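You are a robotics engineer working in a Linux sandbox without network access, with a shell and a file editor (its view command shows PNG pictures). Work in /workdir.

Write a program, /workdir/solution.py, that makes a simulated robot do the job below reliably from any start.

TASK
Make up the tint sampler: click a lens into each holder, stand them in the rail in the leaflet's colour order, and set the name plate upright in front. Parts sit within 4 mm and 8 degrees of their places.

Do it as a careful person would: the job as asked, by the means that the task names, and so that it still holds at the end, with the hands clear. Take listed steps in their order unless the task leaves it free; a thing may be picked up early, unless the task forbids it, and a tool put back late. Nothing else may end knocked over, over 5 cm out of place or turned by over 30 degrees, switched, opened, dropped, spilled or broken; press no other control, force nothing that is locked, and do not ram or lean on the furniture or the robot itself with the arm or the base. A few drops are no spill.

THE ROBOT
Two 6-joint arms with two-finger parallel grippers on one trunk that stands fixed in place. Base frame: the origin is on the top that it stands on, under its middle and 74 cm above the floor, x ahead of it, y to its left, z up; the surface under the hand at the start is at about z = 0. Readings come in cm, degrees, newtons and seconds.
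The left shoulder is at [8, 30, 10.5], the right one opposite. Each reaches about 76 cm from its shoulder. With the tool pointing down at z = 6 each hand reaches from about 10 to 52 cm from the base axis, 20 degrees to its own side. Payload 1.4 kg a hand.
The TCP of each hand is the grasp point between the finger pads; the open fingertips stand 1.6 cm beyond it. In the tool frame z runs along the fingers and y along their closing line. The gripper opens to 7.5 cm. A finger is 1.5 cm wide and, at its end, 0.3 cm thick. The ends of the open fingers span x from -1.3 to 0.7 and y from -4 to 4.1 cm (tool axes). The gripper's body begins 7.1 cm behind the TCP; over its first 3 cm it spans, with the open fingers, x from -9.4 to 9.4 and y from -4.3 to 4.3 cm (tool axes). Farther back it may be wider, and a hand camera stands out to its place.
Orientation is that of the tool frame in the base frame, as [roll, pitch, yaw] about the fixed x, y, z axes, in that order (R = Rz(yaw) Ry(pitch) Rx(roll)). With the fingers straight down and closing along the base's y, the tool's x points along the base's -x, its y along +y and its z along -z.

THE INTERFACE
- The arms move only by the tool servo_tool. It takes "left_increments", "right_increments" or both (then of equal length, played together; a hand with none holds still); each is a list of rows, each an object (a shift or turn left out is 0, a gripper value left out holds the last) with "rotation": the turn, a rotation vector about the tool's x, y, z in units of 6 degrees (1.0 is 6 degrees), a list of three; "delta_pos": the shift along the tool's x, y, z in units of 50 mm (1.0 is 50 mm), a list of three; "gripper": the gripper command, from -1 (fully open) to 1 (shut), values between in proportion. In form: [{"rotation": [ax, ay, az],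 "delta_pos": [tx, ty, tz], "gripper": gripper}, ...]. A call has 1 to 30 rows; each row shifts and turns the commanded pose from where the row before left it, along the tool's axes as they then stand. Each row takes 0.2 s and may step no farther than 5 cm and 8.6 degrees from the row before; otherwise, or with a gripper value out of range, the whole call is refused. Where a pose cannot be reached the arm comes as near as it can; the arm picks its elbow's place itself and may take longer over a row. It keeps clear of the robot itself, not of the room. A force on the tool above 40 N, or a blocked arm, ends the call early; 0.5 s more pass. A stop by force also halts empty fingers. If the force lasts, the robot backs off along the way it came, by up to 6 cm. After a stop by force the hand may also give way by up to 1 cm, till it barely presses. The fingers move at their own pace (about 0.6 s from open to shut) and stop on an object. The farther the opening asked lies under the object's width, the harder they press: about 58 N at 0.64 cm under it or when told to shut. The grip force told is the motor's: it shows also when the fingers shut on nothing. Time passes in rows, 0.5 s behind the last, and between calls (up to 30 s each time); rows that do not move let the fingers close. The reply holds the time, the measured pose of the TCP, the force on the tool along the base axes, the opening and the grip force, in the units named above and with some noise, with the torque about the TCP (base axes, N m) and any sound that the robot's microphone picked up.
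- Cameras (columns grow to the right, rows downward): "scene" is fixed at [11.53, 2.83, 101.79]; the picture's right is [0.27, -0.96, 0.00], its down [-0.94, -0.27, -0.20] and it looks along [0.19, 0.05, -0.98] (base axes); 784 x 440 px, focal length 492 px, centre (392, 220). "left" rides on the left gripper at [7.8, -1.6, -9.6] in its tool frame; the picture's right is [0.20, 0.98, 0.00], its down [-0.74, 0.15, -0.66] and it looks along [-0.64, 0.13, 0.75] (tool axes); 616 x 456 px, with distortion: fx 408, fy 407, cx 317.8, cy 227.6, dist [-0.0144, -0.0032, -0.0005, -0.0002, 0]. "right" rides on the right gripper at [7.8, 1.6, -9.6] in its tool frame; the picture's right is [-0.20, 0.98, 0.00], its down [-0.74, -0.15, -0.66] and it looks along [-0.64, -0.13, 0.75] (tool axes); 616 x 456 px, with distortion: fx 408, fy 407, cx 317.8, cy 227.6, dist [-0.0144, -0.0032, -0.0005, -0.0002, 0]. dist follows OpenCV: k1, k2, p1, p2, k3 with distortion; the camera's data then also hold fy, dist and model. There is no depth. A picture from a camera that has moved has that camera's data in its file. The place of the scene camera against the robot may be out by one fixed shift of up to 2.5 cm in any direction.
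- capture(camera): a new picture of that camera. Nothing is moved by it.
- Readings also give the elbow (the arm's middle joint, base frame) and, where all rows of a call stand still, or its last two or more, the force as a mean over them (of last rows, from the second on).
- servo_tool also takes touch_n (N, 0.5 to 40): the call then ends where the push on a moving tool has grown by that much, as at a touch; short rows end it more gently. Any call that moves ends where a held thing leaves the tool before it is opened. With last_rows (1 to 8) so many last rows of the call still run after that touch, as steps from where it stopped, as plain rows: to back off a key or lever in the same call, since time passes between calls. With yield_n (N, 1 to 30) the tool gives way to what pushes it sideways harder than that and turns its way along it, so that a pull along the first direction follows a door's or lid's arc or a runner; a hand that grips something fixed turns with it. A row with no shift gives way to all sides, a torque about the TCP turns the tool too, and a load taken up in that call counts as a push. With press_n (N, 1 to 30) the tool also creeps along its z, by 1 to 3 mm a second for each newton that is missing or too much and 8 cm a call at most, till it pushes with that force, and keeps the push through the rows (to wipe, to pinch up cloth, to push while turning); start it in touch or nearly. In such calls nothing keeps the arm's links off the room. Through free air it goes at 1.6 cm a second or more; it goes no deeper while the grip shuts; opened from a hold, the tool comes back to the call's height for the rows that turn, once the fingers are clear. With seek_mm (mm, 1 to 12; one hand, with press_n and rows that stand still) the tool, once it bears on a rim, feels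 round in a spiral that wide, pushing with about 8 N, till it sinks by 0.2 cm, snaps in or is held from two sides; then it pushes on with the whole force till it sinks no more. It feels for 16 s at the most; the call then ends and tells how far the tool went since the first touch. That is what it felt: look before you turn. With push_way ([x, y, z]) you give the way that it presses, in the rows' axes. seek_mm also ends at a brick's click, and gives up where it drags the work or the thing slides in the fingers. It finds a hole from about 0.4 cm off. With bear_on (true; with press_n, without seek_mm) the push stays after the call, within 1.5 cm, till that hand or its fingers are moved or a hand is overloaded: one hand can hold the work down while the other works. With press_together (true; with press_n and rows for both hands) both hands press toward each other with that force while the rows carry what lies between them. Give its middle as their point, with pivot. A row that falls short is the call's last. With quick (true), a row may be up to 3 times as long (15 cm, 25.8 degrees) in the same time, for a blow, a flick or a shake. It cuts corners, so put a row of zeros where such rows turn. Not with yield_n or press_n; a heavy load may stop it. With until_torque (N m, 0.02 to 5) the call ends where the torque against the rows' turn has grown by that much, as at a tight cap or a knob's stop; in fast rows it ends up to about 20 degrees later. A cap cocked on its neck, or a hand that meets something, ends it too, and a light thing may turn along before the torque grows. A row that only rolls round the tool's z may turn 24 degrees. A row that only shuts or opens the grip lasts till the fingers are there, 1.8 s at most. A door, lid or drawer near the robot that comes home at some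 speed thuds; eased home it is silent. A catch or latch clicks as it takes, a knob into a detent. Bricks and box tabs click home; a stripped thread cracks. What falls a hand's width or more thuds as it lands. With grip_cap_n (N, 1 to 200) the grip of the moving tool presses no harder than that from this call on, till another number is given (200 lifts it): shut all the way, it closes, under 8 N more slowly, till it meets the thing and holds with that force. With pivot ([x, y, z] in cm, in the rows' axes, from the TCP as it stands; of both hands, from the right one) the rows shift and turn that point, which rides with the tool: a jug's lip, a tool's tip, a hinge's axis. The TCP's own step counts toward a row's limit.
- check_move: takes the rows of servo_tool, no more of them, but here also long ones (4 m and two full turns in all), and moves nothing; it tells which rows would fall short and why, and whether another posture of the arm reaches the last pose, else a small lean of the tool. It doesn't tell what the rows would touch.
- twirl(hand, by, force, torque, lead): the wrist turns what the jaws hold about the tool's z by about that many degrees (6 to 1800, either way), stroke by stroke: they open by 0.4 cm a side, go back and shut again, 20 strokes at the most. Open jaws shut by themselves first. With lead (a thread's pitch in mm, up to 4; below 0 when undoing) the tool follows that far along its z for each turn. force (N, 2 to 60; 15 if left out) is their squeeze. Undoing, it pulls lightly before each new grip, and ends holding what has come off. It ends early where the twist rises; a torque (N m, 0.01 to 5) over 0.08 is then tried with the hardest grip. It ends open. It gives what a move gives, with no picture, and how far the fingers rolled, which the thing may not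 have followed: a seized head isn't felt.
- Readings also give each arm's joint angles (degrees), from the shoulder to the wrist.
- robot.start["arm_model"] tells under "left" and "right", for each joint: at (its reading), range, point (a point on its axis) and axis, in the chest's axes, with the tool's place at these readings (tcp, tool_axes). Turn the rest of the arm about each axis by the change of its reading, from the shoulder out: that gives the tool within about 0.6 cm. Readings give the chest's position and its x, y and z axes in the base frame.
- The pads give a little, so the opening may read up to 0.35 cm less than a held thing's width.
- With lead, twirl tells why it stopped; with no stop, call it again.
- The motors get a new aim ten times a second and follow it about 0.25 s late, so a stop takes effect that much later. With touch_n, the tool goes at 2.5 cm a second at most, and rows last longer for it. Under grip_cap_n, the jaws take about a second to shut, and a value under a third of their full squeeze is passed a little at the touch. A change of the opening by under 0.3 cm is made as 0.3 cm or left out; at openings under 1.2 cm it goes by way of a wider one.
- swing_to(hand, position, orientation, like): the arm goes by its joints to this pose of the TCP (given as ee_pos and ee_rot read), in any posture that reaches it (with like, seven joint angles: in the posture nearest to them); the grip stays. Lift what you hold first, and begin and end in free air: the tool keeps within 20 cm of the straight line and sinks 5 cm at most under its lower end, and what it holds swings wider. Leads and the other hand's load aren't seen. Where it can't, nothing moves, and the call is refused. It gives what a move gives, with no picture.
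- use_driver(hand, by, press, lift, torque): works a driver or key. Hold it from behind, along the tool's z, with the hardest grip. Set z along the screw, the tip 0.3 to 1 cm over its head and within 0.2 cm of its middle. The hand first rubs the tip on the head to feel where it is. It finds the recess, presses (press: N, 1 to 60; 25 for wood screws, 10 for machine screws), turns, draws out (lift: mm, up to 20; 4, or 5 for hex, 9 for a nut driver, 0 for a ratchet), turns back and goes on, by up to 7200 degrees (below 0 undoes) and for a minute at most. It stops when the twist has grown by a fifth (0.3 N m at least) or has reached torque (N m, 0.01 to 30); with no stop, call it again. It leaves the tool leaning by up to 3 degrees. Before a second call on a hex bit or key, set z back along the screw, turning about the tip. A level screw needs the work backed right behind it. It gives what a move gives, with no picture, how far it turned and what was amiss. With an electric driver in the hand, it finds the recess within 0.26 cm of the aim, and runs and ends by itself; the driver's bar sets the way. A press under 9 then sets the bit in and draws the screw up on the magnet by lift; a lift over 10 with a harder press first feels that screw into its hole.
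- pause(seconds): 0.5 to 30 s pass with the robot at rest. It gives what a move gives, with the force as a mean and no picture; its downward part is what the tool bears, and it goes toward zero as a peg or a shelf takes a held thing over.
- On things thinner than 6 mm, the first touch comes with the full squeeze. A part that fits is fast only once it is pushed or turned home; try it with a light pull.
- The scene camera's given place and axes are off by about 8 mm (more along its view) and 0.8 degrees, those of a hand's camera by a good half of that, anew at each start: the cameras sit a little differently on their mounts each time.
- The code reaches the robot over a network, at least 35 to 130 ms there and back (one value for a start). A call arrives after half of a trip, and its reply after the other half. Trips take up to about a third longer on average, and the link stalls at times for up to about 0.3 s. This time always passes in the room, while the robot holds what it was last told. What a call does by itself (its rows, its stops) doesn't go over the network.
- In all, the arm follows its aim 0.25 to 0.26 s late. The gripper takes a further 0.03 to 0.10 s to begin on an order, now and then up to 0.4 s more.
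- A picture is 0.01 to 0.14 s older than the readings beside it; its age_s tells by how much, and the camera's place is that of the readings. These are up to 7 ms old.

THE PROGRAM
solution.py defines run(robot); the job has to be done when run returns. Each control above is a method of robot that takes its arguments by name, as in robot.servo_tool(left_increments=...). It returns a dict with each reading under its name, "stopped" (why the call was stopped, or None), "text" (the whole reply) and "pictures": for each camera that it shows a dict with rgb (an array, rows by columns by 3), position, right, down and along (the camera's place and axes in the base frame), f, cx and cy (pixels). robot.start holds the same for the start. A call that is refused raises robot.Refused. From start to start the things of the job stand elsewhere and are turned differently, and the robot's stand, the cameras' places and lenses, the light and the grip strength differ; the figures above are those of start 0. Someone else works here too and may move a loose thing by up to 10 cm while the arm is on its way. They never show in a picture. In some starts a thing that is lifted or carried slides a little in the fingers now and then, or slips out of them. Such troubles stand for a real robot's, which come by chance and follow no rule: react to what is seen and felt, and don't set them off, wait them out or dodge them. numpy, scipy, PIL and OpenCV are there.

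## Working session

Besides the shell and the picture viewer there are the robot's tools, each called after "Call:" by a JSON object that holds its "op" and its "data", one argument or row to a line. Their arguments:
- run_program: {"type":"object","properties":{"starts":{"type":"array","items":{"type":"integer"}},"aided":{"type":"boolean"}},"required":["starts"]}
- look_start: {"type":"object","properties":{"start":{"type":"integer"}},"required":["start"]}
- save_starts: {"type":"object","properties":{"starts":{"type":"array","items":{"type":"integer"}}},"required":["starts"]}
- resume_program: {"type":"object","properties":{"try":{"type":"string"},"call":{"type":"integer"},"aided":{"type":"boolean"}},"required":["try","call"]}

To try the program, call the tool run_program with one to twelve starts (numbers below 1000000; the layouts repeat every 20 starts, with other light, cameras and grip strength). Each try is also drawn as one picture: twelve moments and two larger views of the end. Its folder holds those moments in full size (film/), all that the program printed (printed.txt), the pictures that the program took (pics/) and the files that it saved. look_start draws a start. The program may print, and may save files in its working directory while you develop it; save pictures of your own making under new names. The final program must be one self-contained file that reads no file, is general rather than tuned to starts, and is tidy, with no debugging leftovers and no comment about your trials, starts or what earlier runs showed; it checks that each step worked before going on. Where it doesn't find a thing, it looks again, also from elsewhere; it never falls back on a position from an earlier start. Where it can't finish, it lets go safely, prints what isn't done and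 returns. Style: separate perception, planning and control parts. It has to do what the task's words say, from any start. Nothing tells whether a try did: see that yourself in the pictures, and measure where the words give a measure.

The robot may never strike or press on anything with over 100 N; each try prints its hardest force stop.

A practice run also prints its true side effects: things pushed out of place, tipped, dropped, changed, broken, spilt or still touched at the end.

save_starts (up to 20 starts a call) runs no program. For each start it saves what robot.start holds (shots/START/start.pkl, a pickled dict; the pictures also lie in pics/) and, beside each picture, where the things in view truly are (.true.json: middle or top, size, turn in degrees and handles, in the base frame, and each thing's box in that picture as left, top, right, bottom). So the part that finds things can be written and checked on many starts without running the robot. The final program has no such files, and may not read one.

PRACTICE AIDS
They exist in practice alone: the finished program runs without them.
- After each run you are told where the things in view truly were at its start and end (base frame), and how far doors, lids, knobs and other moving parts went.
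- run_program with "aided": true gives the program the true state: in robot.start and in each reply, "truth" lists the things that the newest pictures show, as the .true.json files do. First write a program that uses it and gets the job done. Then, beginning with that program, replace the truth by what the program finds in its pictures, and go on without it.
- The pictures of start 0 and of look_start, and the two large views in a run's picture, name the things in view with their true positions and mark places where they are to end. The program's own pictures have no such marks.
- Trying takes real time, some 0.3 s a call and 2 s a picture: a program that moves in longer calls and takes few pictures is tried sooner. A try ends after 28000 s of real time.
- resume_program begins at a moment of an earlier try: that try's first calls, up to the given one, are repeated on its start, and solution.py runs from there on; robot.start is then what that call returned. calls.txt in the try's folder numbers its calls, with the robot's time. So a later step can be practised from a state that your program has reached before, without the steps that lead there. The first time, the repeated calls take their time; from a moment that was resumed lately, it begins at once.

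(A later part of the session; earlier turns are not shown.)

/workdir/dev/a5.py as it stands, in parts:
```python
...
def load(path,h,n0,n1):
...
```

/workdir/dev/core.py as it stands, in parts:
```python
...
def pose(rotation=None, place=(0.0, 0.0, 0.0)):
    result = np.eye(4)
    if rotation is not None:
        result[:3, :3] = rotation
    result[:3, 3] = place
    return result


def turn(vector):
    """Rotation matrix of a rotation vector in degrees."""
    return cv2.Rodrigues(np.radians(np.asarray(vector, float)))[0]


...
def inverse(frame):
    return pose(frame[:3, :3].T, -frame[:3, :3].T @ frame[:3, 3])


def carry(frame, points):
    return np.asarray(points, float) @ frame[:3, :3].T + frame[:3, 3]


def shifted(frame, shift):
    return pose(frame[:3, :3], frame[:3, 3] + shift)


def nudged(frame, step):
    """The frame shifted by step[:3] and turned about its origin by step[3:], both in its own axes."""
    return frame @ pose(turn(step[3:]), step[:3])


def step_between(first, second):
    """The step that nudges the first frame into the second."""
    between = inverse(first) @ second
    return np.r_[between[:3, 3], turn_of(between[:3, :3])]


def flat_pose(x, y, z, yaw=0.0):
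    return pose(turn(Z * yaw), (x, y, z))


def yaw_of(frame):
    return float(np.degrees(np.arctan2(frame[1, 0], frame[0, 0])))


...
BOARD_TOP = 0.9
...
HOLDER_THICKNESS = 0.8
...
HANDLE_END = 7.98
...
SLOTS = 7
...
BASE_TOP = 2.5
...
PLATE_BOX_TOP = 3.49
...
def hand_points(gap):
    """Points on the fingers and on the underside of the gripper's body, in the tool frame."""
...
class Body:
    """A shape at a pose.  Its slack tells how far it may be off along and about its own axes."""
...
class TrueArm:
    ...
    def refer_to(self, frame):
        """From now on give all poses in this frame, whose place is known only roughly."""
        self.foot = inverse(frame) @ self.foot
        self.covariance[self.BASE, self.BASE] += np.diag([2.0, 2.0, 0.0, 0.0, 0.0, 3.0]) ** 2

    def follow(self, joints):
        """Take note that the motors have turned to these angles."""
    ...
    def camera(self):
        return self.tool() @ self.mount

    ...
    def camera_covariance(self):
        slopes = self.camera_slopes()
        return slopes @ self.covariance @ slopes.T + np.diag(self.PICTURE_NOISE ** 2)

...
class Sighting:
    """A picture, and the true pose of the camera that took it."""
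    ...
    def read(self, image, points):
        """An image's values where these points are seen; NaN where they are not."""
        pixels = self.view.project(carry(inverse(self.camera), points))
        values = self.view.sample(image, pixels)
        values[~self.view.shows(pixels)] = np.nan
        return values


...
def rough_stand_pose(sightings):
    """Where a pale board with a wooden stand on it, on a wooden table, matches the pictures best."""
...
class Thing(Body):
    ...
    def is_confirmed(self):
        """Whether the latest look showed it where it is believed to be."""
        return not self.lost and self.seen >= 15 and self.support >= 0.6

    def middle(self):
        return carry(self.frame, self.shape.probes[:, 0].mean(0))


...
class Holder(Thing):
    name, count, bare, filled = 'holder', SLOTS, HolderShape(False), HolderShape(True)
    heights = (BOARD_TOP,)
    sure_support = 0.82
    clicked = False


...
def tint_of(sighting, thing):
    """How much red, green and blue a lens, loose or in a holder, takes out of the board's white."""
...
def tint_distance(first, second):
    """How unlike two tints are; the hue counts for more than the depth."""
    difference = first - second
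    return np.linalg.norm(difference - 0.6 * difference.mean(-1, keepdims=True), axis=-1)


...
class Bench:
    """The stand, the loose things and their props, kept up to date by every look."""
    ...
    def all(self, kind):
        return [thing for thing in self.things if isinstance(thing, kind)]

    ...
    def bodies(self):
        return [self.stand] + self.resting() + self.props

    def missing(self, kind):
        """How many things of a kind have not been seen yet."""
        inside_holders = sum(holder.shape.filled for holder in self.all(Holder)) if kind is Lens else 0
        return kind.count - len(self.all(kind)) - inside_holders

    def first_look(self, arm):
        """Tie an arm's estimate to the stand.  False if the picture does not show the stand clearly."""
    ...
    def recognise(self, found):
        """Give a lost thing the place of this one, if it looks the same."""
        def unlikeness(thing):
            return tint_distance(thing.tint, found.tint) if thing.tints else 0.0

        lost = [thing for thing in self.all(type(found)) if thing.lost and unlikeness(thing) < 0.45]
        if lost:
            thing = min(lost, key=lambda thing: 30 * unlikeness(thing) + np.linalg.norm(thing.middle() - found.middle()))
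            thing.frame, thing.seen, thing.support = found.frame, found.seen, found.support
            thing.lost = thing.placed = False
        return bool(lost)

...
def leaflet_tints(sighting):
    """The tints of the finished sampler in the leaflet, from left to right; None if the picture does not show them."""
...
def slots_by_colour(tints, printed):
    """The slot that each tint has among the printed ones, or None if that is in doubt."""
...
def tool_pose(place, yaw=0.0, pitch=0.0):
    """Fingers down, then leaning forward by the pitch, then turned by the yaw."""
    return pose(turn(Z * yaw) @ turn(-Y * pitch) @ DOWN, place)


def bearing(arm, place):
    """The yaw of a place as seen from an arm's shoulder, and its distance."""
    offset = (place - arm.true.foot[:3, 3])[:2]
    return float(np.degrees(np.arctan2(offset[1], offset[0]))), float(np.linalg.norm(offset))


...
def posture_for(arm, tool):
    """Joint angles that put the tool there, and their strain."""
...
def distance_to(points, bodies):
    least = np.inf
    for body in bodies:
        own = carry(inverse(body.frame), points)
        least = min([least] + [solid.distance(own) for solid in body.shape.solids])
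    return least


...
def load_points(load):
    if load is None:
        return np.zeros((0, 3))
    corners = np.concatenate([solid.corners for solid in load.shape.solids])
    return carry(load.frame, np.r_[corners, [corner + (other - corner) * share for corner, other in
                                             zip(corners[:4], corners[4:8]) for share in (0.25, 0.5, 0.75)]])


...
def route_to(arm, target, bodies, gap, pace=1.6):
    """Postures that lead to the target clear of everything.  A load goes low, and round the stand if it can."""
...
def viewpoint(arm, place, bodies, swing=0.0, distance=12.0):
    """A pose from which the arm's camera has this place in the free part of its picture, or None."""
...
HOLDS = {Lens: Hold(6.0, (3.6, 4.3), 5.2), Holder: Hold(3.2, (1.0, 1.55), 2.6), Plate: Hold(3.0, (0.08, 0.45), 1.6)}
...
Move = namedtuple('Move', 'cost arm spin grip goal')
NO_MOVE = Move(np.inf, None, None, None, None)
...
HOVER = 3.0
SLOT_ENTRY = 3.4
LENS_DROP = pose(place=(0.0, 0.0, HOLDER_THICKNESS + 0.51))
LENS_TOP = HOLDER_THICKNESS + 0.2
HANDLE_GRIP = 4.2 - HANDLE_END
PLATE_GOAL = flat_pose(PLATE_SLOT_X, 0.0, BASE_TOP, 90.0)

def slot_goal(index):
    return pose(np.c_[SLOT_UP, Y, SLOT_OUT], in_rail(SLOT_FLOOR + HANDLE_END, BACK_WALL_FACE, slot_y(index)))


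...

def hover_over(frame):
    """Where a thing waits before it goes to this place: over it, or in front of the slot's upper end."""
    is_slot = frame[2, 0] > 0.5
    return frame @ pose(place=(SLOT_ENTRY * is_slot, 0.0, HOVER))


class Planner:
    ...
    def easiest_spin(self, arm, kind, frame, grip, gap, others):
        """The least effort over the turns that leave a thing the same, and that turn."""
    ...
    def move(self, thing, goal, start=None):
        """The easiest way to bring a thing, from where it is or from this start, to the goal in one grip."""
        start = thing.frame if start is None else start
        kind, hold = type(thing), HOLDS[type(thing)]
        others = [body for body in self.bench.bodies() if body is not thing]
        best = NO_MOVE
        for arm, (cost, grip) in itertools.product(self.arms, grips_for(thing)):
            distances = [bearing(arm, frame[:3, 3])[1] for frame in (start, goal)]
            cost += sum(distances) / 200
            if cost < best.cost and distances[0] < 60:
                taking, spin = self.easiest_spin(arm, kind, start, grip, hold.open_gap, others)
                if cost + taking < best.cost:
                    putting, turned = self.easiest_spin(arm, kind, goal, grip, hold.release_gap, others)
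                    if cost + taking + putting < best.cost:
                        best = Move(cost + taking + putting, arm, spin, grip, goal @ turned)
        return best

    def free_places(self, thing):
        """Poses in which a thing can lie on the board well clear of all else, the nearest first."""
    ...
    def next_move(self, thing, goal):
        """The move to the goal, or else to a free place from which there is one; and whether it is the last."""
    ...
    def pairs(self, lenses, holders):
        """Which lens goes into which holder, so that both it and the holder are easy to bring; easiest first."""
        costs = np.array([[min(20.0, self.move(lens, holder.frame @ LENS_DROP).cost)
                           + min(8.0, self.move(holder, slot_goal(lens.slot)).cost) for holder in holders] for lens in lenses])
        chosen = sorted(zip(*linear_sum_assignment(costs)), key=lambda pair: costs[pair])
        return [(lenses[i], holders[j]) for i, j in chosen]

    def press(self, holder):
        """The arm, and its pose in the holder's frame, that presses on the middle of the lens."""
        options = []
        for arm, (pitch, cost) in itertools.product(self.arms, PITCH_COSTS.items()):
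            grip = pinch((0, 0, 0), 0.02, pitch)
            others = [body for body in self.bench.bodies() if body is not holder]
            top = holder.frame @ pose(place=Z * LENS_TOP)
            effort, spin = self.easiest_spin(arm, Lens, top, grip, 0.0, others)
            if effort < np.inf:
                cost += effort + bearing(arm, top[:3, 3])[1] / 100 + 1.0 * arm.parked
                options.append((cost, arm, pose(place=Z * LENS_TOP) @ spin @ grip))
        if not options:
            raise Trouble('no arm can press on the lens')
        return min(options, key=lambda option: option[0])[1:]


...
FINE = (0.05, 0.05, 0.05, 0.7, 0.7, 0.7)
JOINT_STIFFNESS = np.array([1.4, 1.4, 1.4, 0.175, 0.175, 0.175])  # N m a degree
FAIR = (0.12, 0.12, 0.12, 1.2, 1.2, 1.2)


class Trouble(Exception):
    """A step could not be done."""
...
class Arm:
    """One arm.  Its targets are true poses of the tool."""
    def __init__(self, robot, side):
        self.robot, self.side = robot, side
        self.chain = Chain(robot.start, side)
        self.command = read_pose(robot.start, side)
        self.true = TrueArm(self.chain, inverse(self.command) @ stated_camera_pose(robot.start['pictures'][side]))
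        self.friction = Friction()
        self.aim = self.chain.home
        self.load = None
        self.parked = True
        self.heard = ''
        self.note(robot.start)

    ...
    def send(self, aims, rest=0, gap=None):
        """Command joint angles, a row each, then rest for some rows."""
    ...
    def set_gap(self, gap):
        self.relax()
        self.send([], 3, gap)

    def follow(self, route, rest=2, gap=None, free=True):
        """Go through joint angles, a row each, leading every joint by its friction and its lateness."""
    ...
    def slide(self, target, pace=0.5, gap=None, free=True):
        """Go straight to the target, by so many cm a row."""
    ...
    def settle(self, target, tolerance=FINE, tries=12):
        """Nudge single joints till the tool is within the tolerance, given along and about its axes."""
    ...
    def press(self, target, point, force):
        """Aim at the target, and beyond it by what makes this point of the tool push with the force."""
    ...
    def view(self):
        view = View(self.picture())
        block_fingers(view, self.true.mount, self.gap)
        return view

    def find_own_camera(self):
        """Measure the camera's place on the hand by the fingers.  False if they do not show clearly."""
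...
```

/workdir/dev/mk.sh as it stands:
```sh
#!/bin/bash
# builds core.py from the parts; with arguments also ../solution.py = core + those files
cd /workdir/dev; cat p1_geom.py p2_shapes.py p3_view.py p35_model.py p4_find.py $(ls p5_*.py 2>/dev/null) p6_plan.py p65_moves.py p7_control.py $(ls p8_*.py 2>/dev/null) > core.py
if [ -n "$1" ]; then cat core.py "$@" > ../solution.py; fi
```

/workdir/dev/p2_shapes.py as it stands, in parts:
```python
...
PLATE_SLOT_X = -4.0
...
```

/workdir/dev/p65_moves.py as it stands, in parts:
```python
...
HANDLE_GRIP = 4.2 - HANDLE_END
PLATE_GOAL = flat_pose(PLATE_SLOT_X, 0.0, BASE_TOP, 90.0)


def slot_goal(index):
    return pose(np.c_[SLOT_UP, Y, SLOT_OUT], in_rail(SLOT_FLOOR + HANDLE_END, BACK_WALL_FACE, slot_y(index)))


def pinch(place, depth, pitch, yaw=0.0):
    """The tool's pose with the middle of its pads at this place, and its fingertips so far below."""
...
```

```bash
cd /workdir/dev; cat > p8_job.py <<'E'


# ======================================================================================
# Control: what the hands can do
# ======================================================================================

CLICK_FORCES = (13.0, 19.0, 25.0, 31.0)
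SEATING_FORCE = 7.0
SEATED = np.array([0.3, 0.3, 0.3, 5.0, 5.0, 5.0])
IN_SLOT_SLACK = {Holder: (0.15, 0.05, 0.1, 0.0, 1.5, 1.0), Plate: (0.1, 0.05, 0.1, 1.5, 1.0, 1.0)}


class Hands:
    """Both arms.  One works while the other waits at its side, and each step is checked."""

    def __init__(self, arms, bench):
        self.arms, self.bench = arms, bench
        self.way_out = []

    def working(self):
        return [arm for arm in self.arms if not arm.parked]

    def take_turn(self, arm):
        for other in self.working():
            if other is not arm:
                self.park(other)
        arm.parked = False

    def travel(self, arm, target, gap=None):
        self.take_turn(arm)
        gap = gap if arm.load is None else None
        arm.follow(route_to(arm, target, self.bench.bodies(), max(arm.gap, gap or 0.0)), gap=gap)

    def park(self, arm):
        self.travel(arm, arm.true.foot @ tool_pose((22.0, 7.0 * arm.outward, 12.0), 15.0 * arm.outward, 15.0))
        arm.parked = True

    def back_out(self, arm):
        """Leave a tight place by the way that was noted on going in."""
        while self.way_out:
            arm.slide(shifted(arm.tool(), self.way_out.pop()), free=False)

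    def look(self, arm):
        sighting = self.bench.look(arm) or self.bench.look(arm)
        if sighting is None:
            raise Trouble(f'the {arm.side} camera does not show what was expected')
        if arm.load is not None and not self.is_holding(arm):
            raise Trouble(f'the {self.bench.held.name} has slipped out')
        return sighting

    def confirm(self, arm, thing):
        """Look, and make sure that the thing is still about where it was."""
        before = thing.middle()
        sighting = self.look(arm)
        if not thing.is_confirmed():
            thing.lost = True
            raise Trouble(f'the {thing.name} is not where it was')
        if np.linalg.norm(thing.middle() - before) > 0.6:
            raise Trouble(f'the {thing.name} has been moved')
        return sighting

    def is_holding(self, arm):
        least, most = HOLDS[type(self.bench.held)].held_gaps
        return least < arm.gap < most

    def home_in(self, arm, target, thing=None, tolerance=FINE):
        """Bring the tool to a target that is worked out anew after each look."""
        for _ in range(4):
            arm.settle(target(), tolerance)
            self.confirm(arm, thing) if thing else self.look(arm)
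            miss = np.abs(step_between(arm.tool(), target()) / tolerance).max()
            if miss < 1.4:
                return
        if miss > 2.5:
            raise Trouble(f'the {arm.side} arm does not come to rest in its place')

    def pick_up(self, thing, move):
        arm, grip = move.arm, move.grip
        if thing is self.bench.held:
            return
        self.travel(arm, thing.frame @ move.spin @ pose(place=Z * HOVER) @ grip, HOLDS[type(thing)].open_gap)
        self.confirm(arm, thing)
        self.way_out = [HOVER * thing.frame[:3, 2]]
        arm.slide(thing.frame @ move.spin @ pose(place=Z * 0.1) @ grip)
        self.home_in(arm, lambda: thing.frame @ move.spin @ grip, thing, GRIPPING)
        arm.set_gap(0.0)
        least, most = HOLDS[type(thing)].held_gaps
        if not least < arm.gap < most:
            arm.set_gap(HOLDS[type(thing)].open_gap)
            raise Trouble(f'the fingers have missed the {thing.name}')
        held = inverse(arm.tool()) @ thing.frame @ move.spin
        arm.load = Body(thing.shape, nudged(inverse(grip), step_between(inverse(grip), held) * [1, 0, 1, 0, 1, 0]))
        self.bench.held, thing.placed = thing, False
        self.way_out = [thing.frame[:3, :3] @ step for step in way_in(thing.frame)]
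        self.back_out(arm)

    def carry_over(self, arm, goal):
        self.travel(arm, hover_over(goal) @ inverse(arm.load.frame))

    def lowered(self, arm, goal, level):
        """The tool's pose that has the load over the goal, and the lower of load and fingers at this level."""
        tool = goal @ inverse(arm.load.frame)
        lowest = carry(tool, np.r_[hand_points(arm.gap), load_points(arm.load)])[:, 2].min()
        return shifted(tool, Z * (level - lowest))

    def let_go(self, arm):
        thing = self.bench.held
        thing.frame = arm.tool() @ arm.load.frame
        arm.load = self.bench.held = None
        arm.set_gap(HOLDS[type(thing)].release_gap)
        return thing

    def set_down(self, arm, goal):
        """Lay the load on a free part of the board."""
        self.carry_over(arm, goal)
        self.look(arm)
        if distance_to(carry(goal, arm.load.shape.probes[:, 1]), self.bench.bodies()) < 0.3:
            raise Trouble('the free place on the board is taken')
        self.way_out = [HOVER * Z]
        arm.slide(self.lowered(arm, goal, BOARD_TOP + 0.05))
        thing = self.let_go(arm)
        thing.frame = flat_pose(*thing.frame[:2, 3], goal[2, 3], yaw_of(thing.frame))
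        self.back_out(arm)
        self.confirm(arm, thing)

    def lay_in(self, arm, holder, goal):
        """Let the held lens drop into the mouth of the holder's ring."""
        def over_ring(height):
            return self.lowered(arm, holder.frame @ spin, BOARD_TOP + HOLDER_THICKNESS + height)

        spin = inverse(holder.frame) @ goal
        self.carry_over(arm, goal)
        self.confirm(arm, holder)
        self.way_out = [2.0 * Z]
        arm.slide(over_ring(0.2))
        self.home_in(arm, lambda: over_ring(0.12), holder)
        self.bench.fill(holder, self.let_go(arm))
        self.back_out(arm)

    def check_lens(self, arm, holder):
        if tint_distance(tint_of(self.confirm(arm, holder), holder), holder.tint) > 0.45:
            self.bench.empty(holder)
            raise Trouble('the lens is not in its holder')

    def click(self, arm, holder, touch):
        """Press on the middle of the lens, harder by steps, till it snaps in."""
        self.travel(arm, shifted(holder.frame @ touch, 2.0 * Z), 0.0)
        self.check_lens(arm, holder)
        self.way_out = [2.5 * Z]
        arm.slide(shifted(holder.frame @ touch, 0.35 * Z))
        self.home_in(arm, lambda: shifted(holder.frame @ touch, 0.3 * Z), holder, FAIR)
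        arm.heard = ''
        for force in CLICK_FORCES:
            arm.press(holder.frame @ touch, carry(inverse(touch), Z * LENS_TOP), -Z * force)
            if 'snap' in arm.heard:
                holder.clicked = True
                break
        self.back_out(arm)
        self.check_lens(arm, holder)
        if not holder.clicked:
            raise Trouble('the lens has not clicked')

    def insert(self, arm, goal):
        """Slide the load down its slot, and let go once it is seen to be home."""
        def tool_at(offset):
            return goal @ pose(place=offset) @ lean @ inverse(arm.load.frame)

        kind = type(self.bench.held)
        lean = FOOT_TO_WALL if kind is Holder else np.eye(4)
        entry = way_in(goal)[1] + Z * 0.06 if kind is Holder else Z * (PLATE_BOX_TOP - BASE_TOP + 0.3)
        down = -X if kind is Holder else -Z
        self.carry_over(arm, goal)
        self.look(arm)
        self.way_out = [goal[:3, :3] @ way_in(goal)[0]]
        arm.slide(tool_at(entry + 0.1 * Z))
        for _ in range(3):
            self.home_in(arm, lambda: tool_at(entry))
            self.way_out.append(goal[:3, :3] @ entry)
            arm.slide(tool_at(np.zeros(3)), pace=0.3, free=False)
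            arm.press(goal @ inverse(arm.load.frame), arm.load.frame[:3, 3], goal[:3, :3] @ down * SEATING_FORCE)
            self.look(arm)
            self.way_out.pop()
            if step_between(goal, arm.tool() @ arm.load.frame)[:3] @ -down < 0.3:
                break
            arm.slide(tool_at(entry), free=False)
        else:
            raise Trouble(f'the {kind.name} does not go home')
        thing = self.let_go(arm)
        thing.slack, thing.placed = np.array(IN_SLOT_SLACK[kind]), True
        self.back_out(arm)
        self.confirm(arm, thing)

    def recover(self):
        """After a trouble, take note of a load that has gone, and get clear."""
        for arm in self.working():
            arm.send([], 2)
            if arm.load is not None and not self.is_holding(arm):
                thing = self.bench.held
                thing.frame, thing.lost = arm.tool() @ arm.load.frame, True
                arm.load = self.bench.held = None
            self.back_out(arm)


# ======================================================================================
# The job
# ======================================================================================

MOST_TROUBLES = 8

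# Places to look at on an arm's own side: x, y outward, and how far the hand is swung outward.
SURVEY = ((-14.5, 9, -15), (-14.5, 22, 15), (-14.5, 33, 30), (-1.5, 31, 0), (-14.5, 0, 0))
WIDER_SURVEY = ((-17, 28, -30), (-17, 17, 40), (-17, 6, 30), (-14, 37, -40), (-1.5, 31, -35), (-9, 14, 0),
                (-9, 25, -40), (-1.5, 36, 35), (-17, -4, -20), (-17, 22, -50))
# Poses for reading the leaflet: x, y outward, yaw outward and pitch.
READING = ((-6, 3, -10, 58), (-8, 9, -5, 35), (-6, 3, -10, 45), (-8, 3, 15, 40), (-8, 9, -40, 40))


class Job:
    def __init__(self, robot):
        self.arms = [Arm(robot, 'right'), Arm(robot, 'left')]
        self.bench = Bench()
        self.planner = Planner(self.arms, self.bench)
        self.hands = Hands(self.arms, self.bench)

    def carry_out(self):
        for arm in self.arms:
            self.get_bearings(arm)
            self.look_round([(arm, spot) for spot in SURVEY], lambda: False)
        self.look_round(itertools.product(self.arms[::-1], WIDER_SURVEY),
                        lambda: not any(map(self.bench.missing, (Lens, Holder, Plate))))
        self.read_leaflet()
        while True:
            thing, step = self.next_step()
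            if thing is None:
                return
            try:
                step(thing)
            except Trouble as trouble:
                thing.troubles += 1
                print(f'Trying again: {trouble}.')
                self.hands.recover()

    def get_bearings(self, arm):
        """Find the arm's camera on its hand, then the stand, first roughly and then exactly."""
        self.hands.take_turn(arm)
        has_camera, sightings = arm.find_own_camera(), []
        for x, y, yaw in ((27.0, 27.0, 0.0), (25.0, 14.0, -15.0)):
            arm.slide(tool_pose((x, y * arm.outward, 13.0), yaw * arm.outward), pace=2.0, gap=0.0)
            has_camera = has_camera or arm.find_own_camera()
            sightings.append(Sighting(arm.view(), arm.true.camera()))
        arm.true.refer_to(rough_stand_pose(sightings))
        for y, swing in ((17, 0), (17, 25), (17, -25), (10, 0), (24, 0), (12, 30), (22, -30)):
            tool = viewpoint(arm, np.array([-8.0, y * arm.outward, 1.0]), self.bench.bodies(), swing)
            if tool is not None:
                self.hands.travel(arm, tool)
                if has_camera and self.bench.first_look(arm):
                    return
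        raise Trouble(f'the {arm.side} camera does not find the stand')

    def look_round(self, spots, is_done):
        for arm, (x, y, swing) in spots:
            if is_done():
                break
            place = np.array([x, y * arm.outward, BOARD_TOP])
            tool = viewpoint(arm, place, self.bench.bodies(), swing * arm.outward)
            if tool is not None:
                self.hands.travel(arm, tool, 0.0)
                self.bench.look(arm)

    def read_leaflet(self):
        lenses = self.bench.all(Lens)
        for arm, (x, y, yaw, pitch) in itertools.product(sorted(self.arms, key=lambda arm: arm.parked), READING):
            tool = tool_pose((x, y * arm.outward, 13.0), yaw * arm.outward, pitch)
            if lenses and posture_for(arm, tool)[1] < np.inf:
                self.hands.travel(arm, tool, 0.0)
                printed = leaflet_tints(Sighting(arm.view(), arm.true.camera()))
                slots = None if printed is None else slots_by_colour([lens.tint for lens in lenses], printed)
                if slots is not None:
                    for lens, slot in zip(lenses, slots):
                        lens.slot = slot
                    return
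        raise Trouble('the colour order cannot be read from the leaflet')

    def next_step(self):
        """The thing to see to next, and the step for it, in the order of the task."""
        things = [thing for thing in self.bench.things if thing.troubles < MOST_TROUBLES]
        holders = [thing for thing in things if isinstance(thing, Holder)]
        lenses = [thing for thing in things if isinstance(thing, Lens) and thing.slot is not None]
        empty = [holder for holder in holders if holder.lens is None]
        for thing in things:
            if thing.lost:
                return thing, self.find_again
        for holder in holders:
            if holder.lens is not None and not holder.clicked:
                return holder, lambda holder: self.hands.click(*self.planner.press(holder))
        if lenses and empty:
            lens, holder = min(self.planner.pairs(lenses, empty), key=lambda pair: pair[0] is not self.bench.held)
            return lens, lambda lens: self.bring(lens, holder.frame @ LENS_DROP, holder)
        for kind in (Holder, Plate):
            waiting = [thing for thing in things if isinstance(thing, kind) and goal_of(thing) is not None
                       and not is_home(thing)]
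            if waiting:
                thing = min(waiting, key=lambda thing: (thing is not self.bench.held,
                                                        self.planner.move(thing, goal_of(thing)).cost))
                return thing, lambda thing: self.bring(thing, goal_of(thing))
        return None, None

    def bring(self, thing, goal, holder=None):
        move, is_last = self.planner.next_move(thing, goal)
        self.hands.pick_up(thing, move)
        if not is_last:
            thing.troubles += 1
            self.hands.set_down(move.arm, move.goal)
        elif holder is None:
            self.hands.insert(move.arm, move.goal)
        else:
            self.hands.lay_in(move.arm, holder, move.goal)

    def find_again(self, thing):
        """Look round where the thing was last, then over all the board."""
        place = thing.middle()
        arms = sorted(self.arms, key=lambda arm: bearing(arm, place)[1] + 15 * arm.parked)
        near = [(arms[0], (place[0], place[1] * arms[0].outward, swing)) for swing in (0, 40, -40)]
        farther = sorted(itertools.product(arms, SURVEY + WIDER_SURVEY), key=lambda spot: (
            spot[0] is not arms[0], np.hypot(spot[1][0] - place[0], spot[1][1] * spot[0].outward - place[1])))
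        self.look_round(near + farther, lambda: not thing.lost)
        if thing.lost:
            thing.troubles += MOST_TROUBLES // 2
            raise Trouble(f'the {thing.name} is not to be found')

    def leave(self):
        """Put down what is still held, and take the hands away."""
        self.hands.recover()
        for arm in self.arms:
            if arm.load is not None:
                moves = (self.planner.move(self.bench.held, frame) for frame in self.planner.free_places(self.bench.held))
                self.hands.set_down(arm, next(move for move in moves if move.arm).goal)
        for arm in self.hands.working():
            self.hands.park(arm)

    def left_undone(self):
        holders = self.bench.all(Holder)
        counts = (('lenses are not clicked in', SLOTS - sum(holder.clicked for holder in holders)),
                  ('holders are not in the rail', SLOTS - sum(map(is_home, holders))),
                  ('name plate is not in its place', 1 - sum(map(is_home, self.bench.all(Plate)))))
        return [f'{count} {what}' for what, count in counts if count]


def goal_of(thing):
    if isinstance(thing, Plate):
        return PLATE_GOAL
    return slot_goal(thing.lens.slot) if thing.clicked else None


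def is_home(thing):
    if thing.lost or not thing.placed:
        return False
    turns = (0, 180) if isinstance(thing, Plate) else (0,)
    return any((np.abs(step_between(goal_of(thing) @ flat_pose(0, 0, 0, yaw), thing.frame)) < SEATED).all() for yaw in turns)


def run(robot):
    job = Job(robot)
    for part in (job.carry_out, job.leave):
        try:
            part()
        except Trouble as trouble:
            print(f'Giving up: {trouble}.')
    undone = job.left_undone()
    print('Not done: ' + '; '.join(undone) + '.' if undone else 'The tint sampler is made up.')
E
python3 - <<'E'
def sub(f,*pairs):
    s=open(f).read()
    for a,b in pairs:
        assert a in s,(f,a); s=s.replace(a,b)
    open(f,'w').write(s)
sub('p7_control.py',("        self.robot, self.side = robot, side\n","        self.robot, self.side = robot, side\n        self.outward = 1 if side == 'left' else -1\n"),
("""JOINT_STIFFNESS = np.array([1.4, 1.4, 1.4, 0.175, 0.175, 0.175])  # N m a degree
FAIR = (0.12, 0.12, 0.12, 1.2, 1.2, 1.2)
""","""FAIR = (0.12, 0.12, 0.12, 1.2, 1.2, 1.2)
GRIPPING = (0.1, 0.1, 0.06, 1.0, 1.0, 1.2)
JOINT_STIFFNESS = np.array([1.4, 1.4, 1.4, 0.175, 0.175, 0.175])  # N m a degree
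"""))
sub('p4_find.py',("    clicked = False\n","    lens, clicked = None, False\n"),
("""        inside_holders = sum(holder.shape.filled for holder in self.all(Holder)) if kind is Lens else 0
        return kind.count - len(self.all(kind)) - inside_holders
""","""        inside_holders = sum(holder.lens is not None for holder in self.all(Holder)) if kind is Lens else 0
        return kind.count - len(self.all(kind)) - inside_holders

    def fill(self, holder, lens):
        self.things.remove(lens)
        holder.lens, holder.shape, holder.tints = lens, Holder.filled, [lens.tint]

    def empty(self, holder):
        holder.lens.lost = True
        self.things.append(holder.lens)
        holder.lens, holder.shape, holder.tints, holder.clicked = None, Holder.bare, [np.zeros(3)], False
"""),
("""            thing.frame, thing.seen, thing.support = found.frame, found.seen, found.support
""","""            thing.frame, thing.slack, thing.seen, thing.support = found.frame, found.slack, found.seen, found.support
"""))
sub('p65_moves.py',('''def hover_over(frame):
    """Where a thing waits before it goes to this place: over it, or in front of the slot's upper end."""
    is_slot = frame[2, 0] > 0.5
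    return frame @ pose(place=(SLOT_ENTRY * is_slot, 0.0, HOVER))
''','''def way_in(frame):
    """The straight steps, in its own axes, that a thing goes back along to come to this place."""
    is_in_rail = frame[2, 0] > 0.5
    return [Z * HOVER, X * SLOT_ENTRY] if is_in_rail else [Z * HOVER]


def hover_over(frame):
    return frame @ pose(place=sum(way_in(frame)))
'''),
("PLATE_GOAL =","FOOT_TO_WALL = pose(place=-X * HANDLE_END) @ pose(turn(-Y * 1.2)) @ pose(place=X * HANDLE_END)\nPLATE_GOAL ="),
('''        best = NO_MOVE
        for arm, (cost, grip) in''','''        best = NO_MOVE
        if thing is self.bench.held and start is thing.frame:
            arm = next(arm for arm in self.arms if arm.load is not None)
            putting, turned = self.easiest_spin(arm, kind, goal, inverse(arm.load.frame), hold.release_gap, others)
            return Move(putting, arm, None, None, goal @ turned) if putting < np.inf else best
        for arm, (cost, grip) in'''),
('"""The arm, and its pose in the holder\'s frame, that presses on the middle of the lens."""','"""The arm to press on the middle of the holder\'s lens, the holder, and the tool\'s pose on it."""'),
("options.append((cost, arm, pose(","options.append((cost, arm, holder, pose("))
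E
cat > spy.py <<'E'


import pickle,builtins,time
np.set_printoptions(precision=2,suppress=True,linewidth=200)
_f=None; _spy=None; _rec=[]
def L(*a):
    global _f
    _f=_f or open("log.txt","w"); builtins.print(f'[{len(_spy.log) if _spy else 0}]',*a,file=_f,flush=True)
def print(*a):
    L('PRINT',*a); builtins.print(*a)
class Spy:
    def __init__(s,r): s.r=r; s.start=r.start; s.log=[]; s.Refused=r.Refused
    def __getattr__(s,n):
        f=getattr(s.r,n)
        def g(**k):
            o=f(**k); p=dict(o)
            if n=='capture': p['pictures']={c:{a:b for a,b in d.items() if a!='rgb'} for c,d in o['pictures'].items()}
            s.log.append((n,k,p))
            if o.get('stopped') or o.get('heard'): L('REPLY',o.get('stopped'),o.get('heard'))
            return o
        return g
def _d(x):
    if isinstance(x,Thing): return f'{x.name}{x.slot if not getattr(x,"lens",None) else x.lens.slot}@{x.frame[:3,3]}/{yaw_of(x.frame):.0f}'
    if isinstance(x,Arm): return x.side
    if isinstance(x,Move): return f'move({x.arm.side} {x.cost:.1f} pitch {"-" if x.grip is None else round(np.degrees(np.arcsin(-x.grip[2,0])))})'
    if isinstance(x,np.ndarray) and x.shape==(4,4): return f'{x[:3,3]}/{yaw_of(x):.0f}'
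    return '' if callable(x) else str(x)
def _wrap(cls,name,after=None,before=True):
    f=getattr(cls,name)
    def g(s,*a,**k):
        if before: L(name.upper(),*map(_d,a))
        r=f(s,*a,**k)
        if after: after(s,r,*a,**k)
        return r
    setattr(cls,name,g)
for _n in ('pick_up','set_down','lay_in','click','insert','recover','park'): _wrap(Hands,_n)
_wrap(Job,'find_again'); _wrap(Bench,'admit'); _wrap(Job,'read_leaflet',lambda s,r:L('slots',[_d(l) for l in s.bench.all(Lens)]))
_wrap(Bench,'recognise',lambda s,r,t:L(' recognise',_d(t),round(t.support,2),t.tints,r) if r or not s.missing(type(t)) else 0,False)
_wrap(Bench,'first_look',lambda s,r,a:L('first',a.side,r),False)
_wrap(Arm,'find_own_camera',lambda s,r:L('mount',s.side,r),False)
_wrap(Arm,'settle',lambda s,r,*a,**k:L(' settled',round(r,1)),False)
_wrap(Arm,'press',lambda s,r,t,p,f:L(' press',round(np.linalg.norm(f)),'force',s.force,'off',carry(s.tool(),p)-carry(t,p),s.heard[-10:]),False)
_wrap(Hands,'let_go',lambda s,r,a:L(' let go',_d(r),'' if isinstance(r,Lens) else step_between(goal_of(r),r.frame)),False)
_wrap(Hands,'confirm',lambda s,r,a,t:L('  confirmed',_d(t),round(t.support,2),t.seen,step_between(goal_of(t),t.frame) if t.placed else '',tint_of(r,t) if getattr(t,'lens',None) and t.frame[2,3]<2 else ''),False)
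_look=Bench.look
def _look2(s,arm):
    T=arm.tool(); ld=arm.load and arm.load.frame; st=[(t.name,t.frame,t.lost,t is s.held) for t in s.things]; cov=arm.true.camera_covariance()
    r=_look(s,arm)
    L('  look',arm.side,'FAILED' if r is None else step_between(T,arm.tool()),*(['load',step_between(ld,arm.load.frame),round(arm.load.support,2),round(arm.gap,2)] if arm.load else []),*['LOST '+_d(t) for t in s.things if t.lost])
    _rec.append(dict(call=len(_spy.log),side=arm.side,before=T,tool=arm.tool(),cov=cov,mount=arm.true.mount,gap=arm.gap,load0=ld,load=arm.load and arm.load.frame,held=s.held and s.held.name,things0=st,things=[(t.name,t.frame,t.lost,t is s.held,getattr(t,'lens',None) is not None,t.support,t.seen) for t in s.things],props=[(p.shape.solids[0].corners,p.frame) for p in s.props]))
    return r
Bench.look=_look2
_run=run
def run(robot):
    global _spy
    _spy=Spy(robot); t0=time.process_time()
    try: _run(_spy)
    finally:
        L('cpu',round(time.process_time()-t0)); pickle.dump((robot.start,_spy.log),open('log.pkl','wb')); pickle.dump(_rec,open('looks.pkl','wb'))
E
./mk.sh spy.py; python3 -c "import sys; sys.path.insert(0,'..'); import solution"; python3 -m pyflakes core.py 2>&1 | head
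```

```text
python3.13: No module named pyflakes
```

```bash
cd /workdir/dev; cat > ed.py <<'E'
def sub(f,*pairs):
    s=open(f).read()
    for a,b in pairs:
        assert s.count(a)==1,(f,s.count(a),a); s=s.replace(a,b)
    open(f,'w').write(s)
E
python3 - <<'E'
from ed import sub
sub('p8_job.py',("""        lean = FOOT_TO_WALL if kind is Holder else np.eye(4)
        entry = way_in(goal)[1] + Z * 0.06 if kind is Holder else Z * (PLATE_BOX_TOP - BASE_TOP + 0.3)
        down = -X if kind is Holder else -Z
""","""        lean, down, (entry, *onward) = INSERTIONS[kind]
"""),
("""            arm.slide(tool_at(np.zeros(3)), pace=0.3, free=False)
""","""            for offset in onward:
                arm.slide(tool_at(offset), pace=0.3, free=False)
"""))
sub('p65_moves.py',("FOOT_TO_WALL = pose(place=-X * HANDLE_END) @ pose(turn(-Y * 1.2)) @ pose(place=X * HANDLE_END)\n",""),
("PLATE_GOAL = flat_pose(PLATE_SLOT_X, 0.0, BASE_TOP, 90.0)\n","""PLATE_GOAL = flat_pose(PLATE_SLOT_X, 0.0, BASE_TOP, 90.0)

# How a thing goes into its slot, in its own axes: its lean, the way down, and the offsets that it passes through.
# A holder leans so that the end of its handle runs down the back wall.
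FOOT_TO_WALL = pose(place=-X * HANDLE_END) @ pose(turn(-Y * 1.2)) @ pose(place=X * HANDLE_END)
INSERTIONS = {Holder: (FOOT_TO_WALL, -X, np.array([(SLOT_ENTRY, 0, 0.15), (2.3, 0, 0.08), (0.0, 0, -0.15)])),
              Plate: (np.eye(4), -Z, np.array([(0, 0, PLATE_BOX_TOP - BASE_TOP + 0.3), (0, 0, 0.0)]))}
"""))
E
./mk.sh spy.py; python3 -c "import sys; sys.path.insert(0,'..'); import solution"
```

```text
(no output)
```

Call:
{"op": "run_program", "data": {
  "starts": [120,121],
  "aided": true
}}

```text
start 120: the program crashed; ended at 1219 s after 731 calls; force stops 0; side effects: tint holder1 is still touched; picture: runs/015_start120/film.png
truly, at the start (base frame, cm): black lens holder middle [28.7, 32.1, 1.3], turned -87.0 degrees; black lens holder middle [28.7, 24.0, 1.3], turned -94.0 degrees; black lens holder middle [28.7, 15.3, 1.3], turned -88.0 degrees; black lens holder middle [28.7, 7.0, 1.3], turned -90.0 degrees; black lens holder middle [28.7, -1.3, 1.3], turned -93.0 degrees; black lens holder middle [28.7, -10.0, 1.3], turned -86.0 degrees; black lens holder middle [28.7, -18.1, 1.3], turned -92.0 degrees; cream name plate middle [28.5, -27.5, 2.6], turned 0.0 degrees; yellow lens middle [46.0, 41.5, 2.3], turned -90.0 degrees; orange lens middle [46.0, -20.0, 2.3], turned -90.0 degrees; pink lens middle [38.5, 34.0, 2.3], turned -90.0 degrees; purple lens middle [38.5, -27.5, 2.3], turned -90.0 degrees; blue lens middle [46.0, 34.0, 2.3], turned -90.0 degrees; green lens middle [38.5, -20.0, 2.3], turned -90.0 degrees; grey lens middle [38.5, 41.5, 2.3], turned -90.0 degrees; oak sample stand middle [43.5, 7.0, 3.5], turned -90.0 degrees
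truly, at the end (base frame, cm): black lens holder middle [29.0, 43.4, 1.3], turned -74.0 degrees; black lens holder middle [31.0, 37.5, 11.3], turned -73.0 degrees; black lens holder middle [26.3, 15.2, 1.3], turned -89.0 degrees; black lens holder middle [23.3, 6.3, 1.3], turned -85.0 degrees; black lens holder middle [18.2, -2.3, 1.3], turned -86.0 degrees; black lens holder middle [18.2, -12.0, 0.9], turned -70.0 degrees; black lens holder middle [29.4, -16.8, 1.3], turned -90.0 degrees; cream name plate middle [28.5, -27.5, 2.6], turned 0.0 degrees; orange lens middle [20.9, -2.1, 1.8], turned -128.0 degrees; pink lens middle [32.8, 38.1, 13.1], turned -85.0 degrees; purple lens middle [32.0, -16.8, 1.6], turned -68.0 degrees; green lens middle [20.7, -11.1, 1.5], turned -53.0 degrees; grey lens middle [31.5, 44.1, 1.6], turned -90.0 degrees; oak sample stand middle [29.9, 13.3, 4.4], turned -105.0 degrees; lens sample board middle [36.0, 7.0, 1.1], turned -90.0 degrees; tint sampler leaflet middle [63.6, 13.8, 13.3], turned -95.0 degrees
show what was expected.
Trying again: the left camera does not show what was expected.
Trying again: the left camera does not show what was expected.
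Trying again: the left camera does not show what was expected.
Trying again: the left camera does not show what was expected.
Trying again: the right camera does not show what was expected.
Trying again: the right camera does not show what was expected.
Trying again: the right camera does not show what was expected.
Trying again: the right camera does not show what was expected.
Trying again: the right camera does not show what was expected.
Trying again: the right camera does not show what was expected.
Trying again: the right camera does not show what was expected.
Trying again: the right camera does not show what was expected.
Trying again: the right camera does not show what was expected.
Trying again: the right camera does not show what was expected.
Trying again: the right camera does not show what was expected.
Trying again: the right camera does not show what was expected.
Trying again: the right camera does not show what was expected.
Trying again: the right camera does not show what was expected.
Trying again: the right camera does not show what was expected.
Trying again: the right camera does not show what was expected.
Traceback (most recent call last):
  File "solution.py", line 2152, in run
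    try: _run(_spy)
         ~~~~^^^^^^
  File "solution.py", line 2091, in run
    part()
    ~~~~^^
  File "solution.py", line 2062, in leave
    self.hands.set_down(arm, next(move for move in moves if move.arm).goal)
                             ~~~~^^^^^^^^^^^^^^^^^^^^^^^^^^^^^^^^^^^^
  File "solution.py", line 2062, in <genexpr>
    self.hands.set_down(arm, next(move for move in moves if move.arm).goal)
                                                   ^^^^^
  File "solution.py", line 2061, in <genexpr>
    moves = (self.planner.move(self.bench.held, frame) for frame in self.planner.free_places(self.bench.held))
                                                                    ~~~~~~~~~~~~~~~~~~~~~~~~^^^^^^^^^^^^^^^^^
  File "solution.py", line 1469, in free_places
    outline = thing.shape.probes[:, 1]
              ^^^^^^^^^^^
AttributeError: 'NoneType' object has no attribute 'shape'

start 121: the program crashed; ended at 2970 s after 1484 calls; force stops 0; side effects: tint holder0 is still touched; tint holder5 is still touched; picture: runs/015_start121/film.png
truly, at the start (base frame, cm): black lens holder middle [28.7, 22.1, 1.3], turned -87.0 degrees; black lens holder middle [28.7, 14.0, 1.3], turned -94.0 degrees; black lens holder middle [28.7, 5.3, 1.3], turned -88.0 degrees; black lens holder middle [28.7, -3.0, 1.3], turned -90.0 degrees; black lens holder middle [28.7, -11.3, 1.3], turned -93.0 degrees; black lens holder middle [28.7, -20.0, 1.3], turned -86.0 degrees; black lens holder middle [28.7, -28.1, 1.3], turned -92.0 degrees; cream name plate middle [28.5, -37.5, 2.6], turned 0.0 degrees; yellow lens middle [46.0, 31.5, 2.3], turned -90.0 degrees; orange lens middle [46.0, -30.0, 2.3], turned -90.0 degrees; pink lens middle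 [38.5, 24.0, 2.3], turned -90.0 degrees; purple lens middle [38.5, -37.5, 2.3], turned -90.0 degrees; blue lens middle [46.0, 24.0, 2.3], turned -90.0 degrees; green lens middle [38.5, -30.0, 2.3], turned -90.0 degrees; grey lens middle [38.5, 31.5, 2.3], turned -90.0 degrees; oak sample stand middle [43.5, -3.0, 3.5], turned -90.0 degrees
truly, at the end (base frame, cm): black lens holder middle [31.8, 37.7, 11.3], turned -75.0 degrees; black lens holder middle [24.4, 14.3, 1.3], turned -91.0 degrees; black lens holder middle [23.1, 6.0, 1.3], turned -91.0 degrees; black lens holder middle [21.8, -2.5, 1.3], turned -88.0 degrees; black lens holder middle [21.2, -10.1, 1.3], turned -102.0 degrees; black lens holder middle [29.2, -37.3, 6.5], turned -90.0 degrees; black lens holder middle [28.8, -28.1, 1.3], turned -94.0 degrees; cream name plate middle [28.5, -37.8, 2.6], turned 0.0 degrees; orange lens middle [31.5, -28.3, 1.7], turned -87.0 degrees; pink lens middle [34.2, 38.4, 12.3], turned -58.0 degrees; purple lens middle [23.9, -10.7, 1.6], turned -49.0 degrees; blue lens middle [27.2, 14.2, 2.1], turned -115.0 degrees; green lens middle [31.6, -37.3, 7.9], turned -74.0 degrees; grey lens middle [25.8, 5.9, 1.6], turned -143.0 degrees; oak sample stand middle [34.0, -3.9, 3.5], turned -94.0 degrees; lens sample board middle [36.0, -3.0, 1.1], turned -90.0 degrees
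e right camera does not show what was expected.
Trying again: the right camera does not show what was expected.
Trying again: the right camera does not show what was expected.
Trying again: the right camera does not show what was expected.
Trying again: the right camera does not show what was expected.
Trying again: the right camera does not show what was expected.
Trying again: the right camera does not show what was expected.
Trying again: the right camera does not show what was expected.
Trying again: the right camera does not show what was expected.
Trying again: the right camera does not show what was expected.
Trying again: the right camera does not show what was expected.
Trying again: the right camera does not show what was expected.
Trying again: the right camera does not show what was expected.
Trying again: the right camera does not show what was expected.
Trying again: the right camera does not show what was expected.
Trying again: the right camera does not show what was expected.
Trying again: the right camera does not show what was expected.
Trying again: the right camera does not show what was expected.
Trying again: the right camera does not show what was expected.
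Trying again: the right camera does not show what was expected.
Trying again: the right camera does not show what was expected.
Trying again: the right camera does not show what was expected.
Trying again: the right camera does not show what was expected.
Trying again: the right camera does not show what was expected.
Trying again: the right camera does not show what was expected.
Trying again: the right camera does not show what was expected.
Trying again: the right camera does not show what was expected.
Trying again: the right camera does not show what was expected.
Trying again: the right camera does not show what was expected.
Trying again: the right camera does not show what was expected.
Traceback (most recent call last):
  File "solution.py", line 2152, in run
    try: _run(_spy)
         ~~~~^^^^^^
  File "solution.py", line 2091, in run
    part()
    ~~~~^^
  File "solution.py", line 2062, in leave
    self.hands.set_down(arm, next(move for move in moves if move.arm).goal)
                             ~~~~^^^^^^^^^^^^^^^^^^^^^^^^^^^^^^^^^^^^
StopIteration
```

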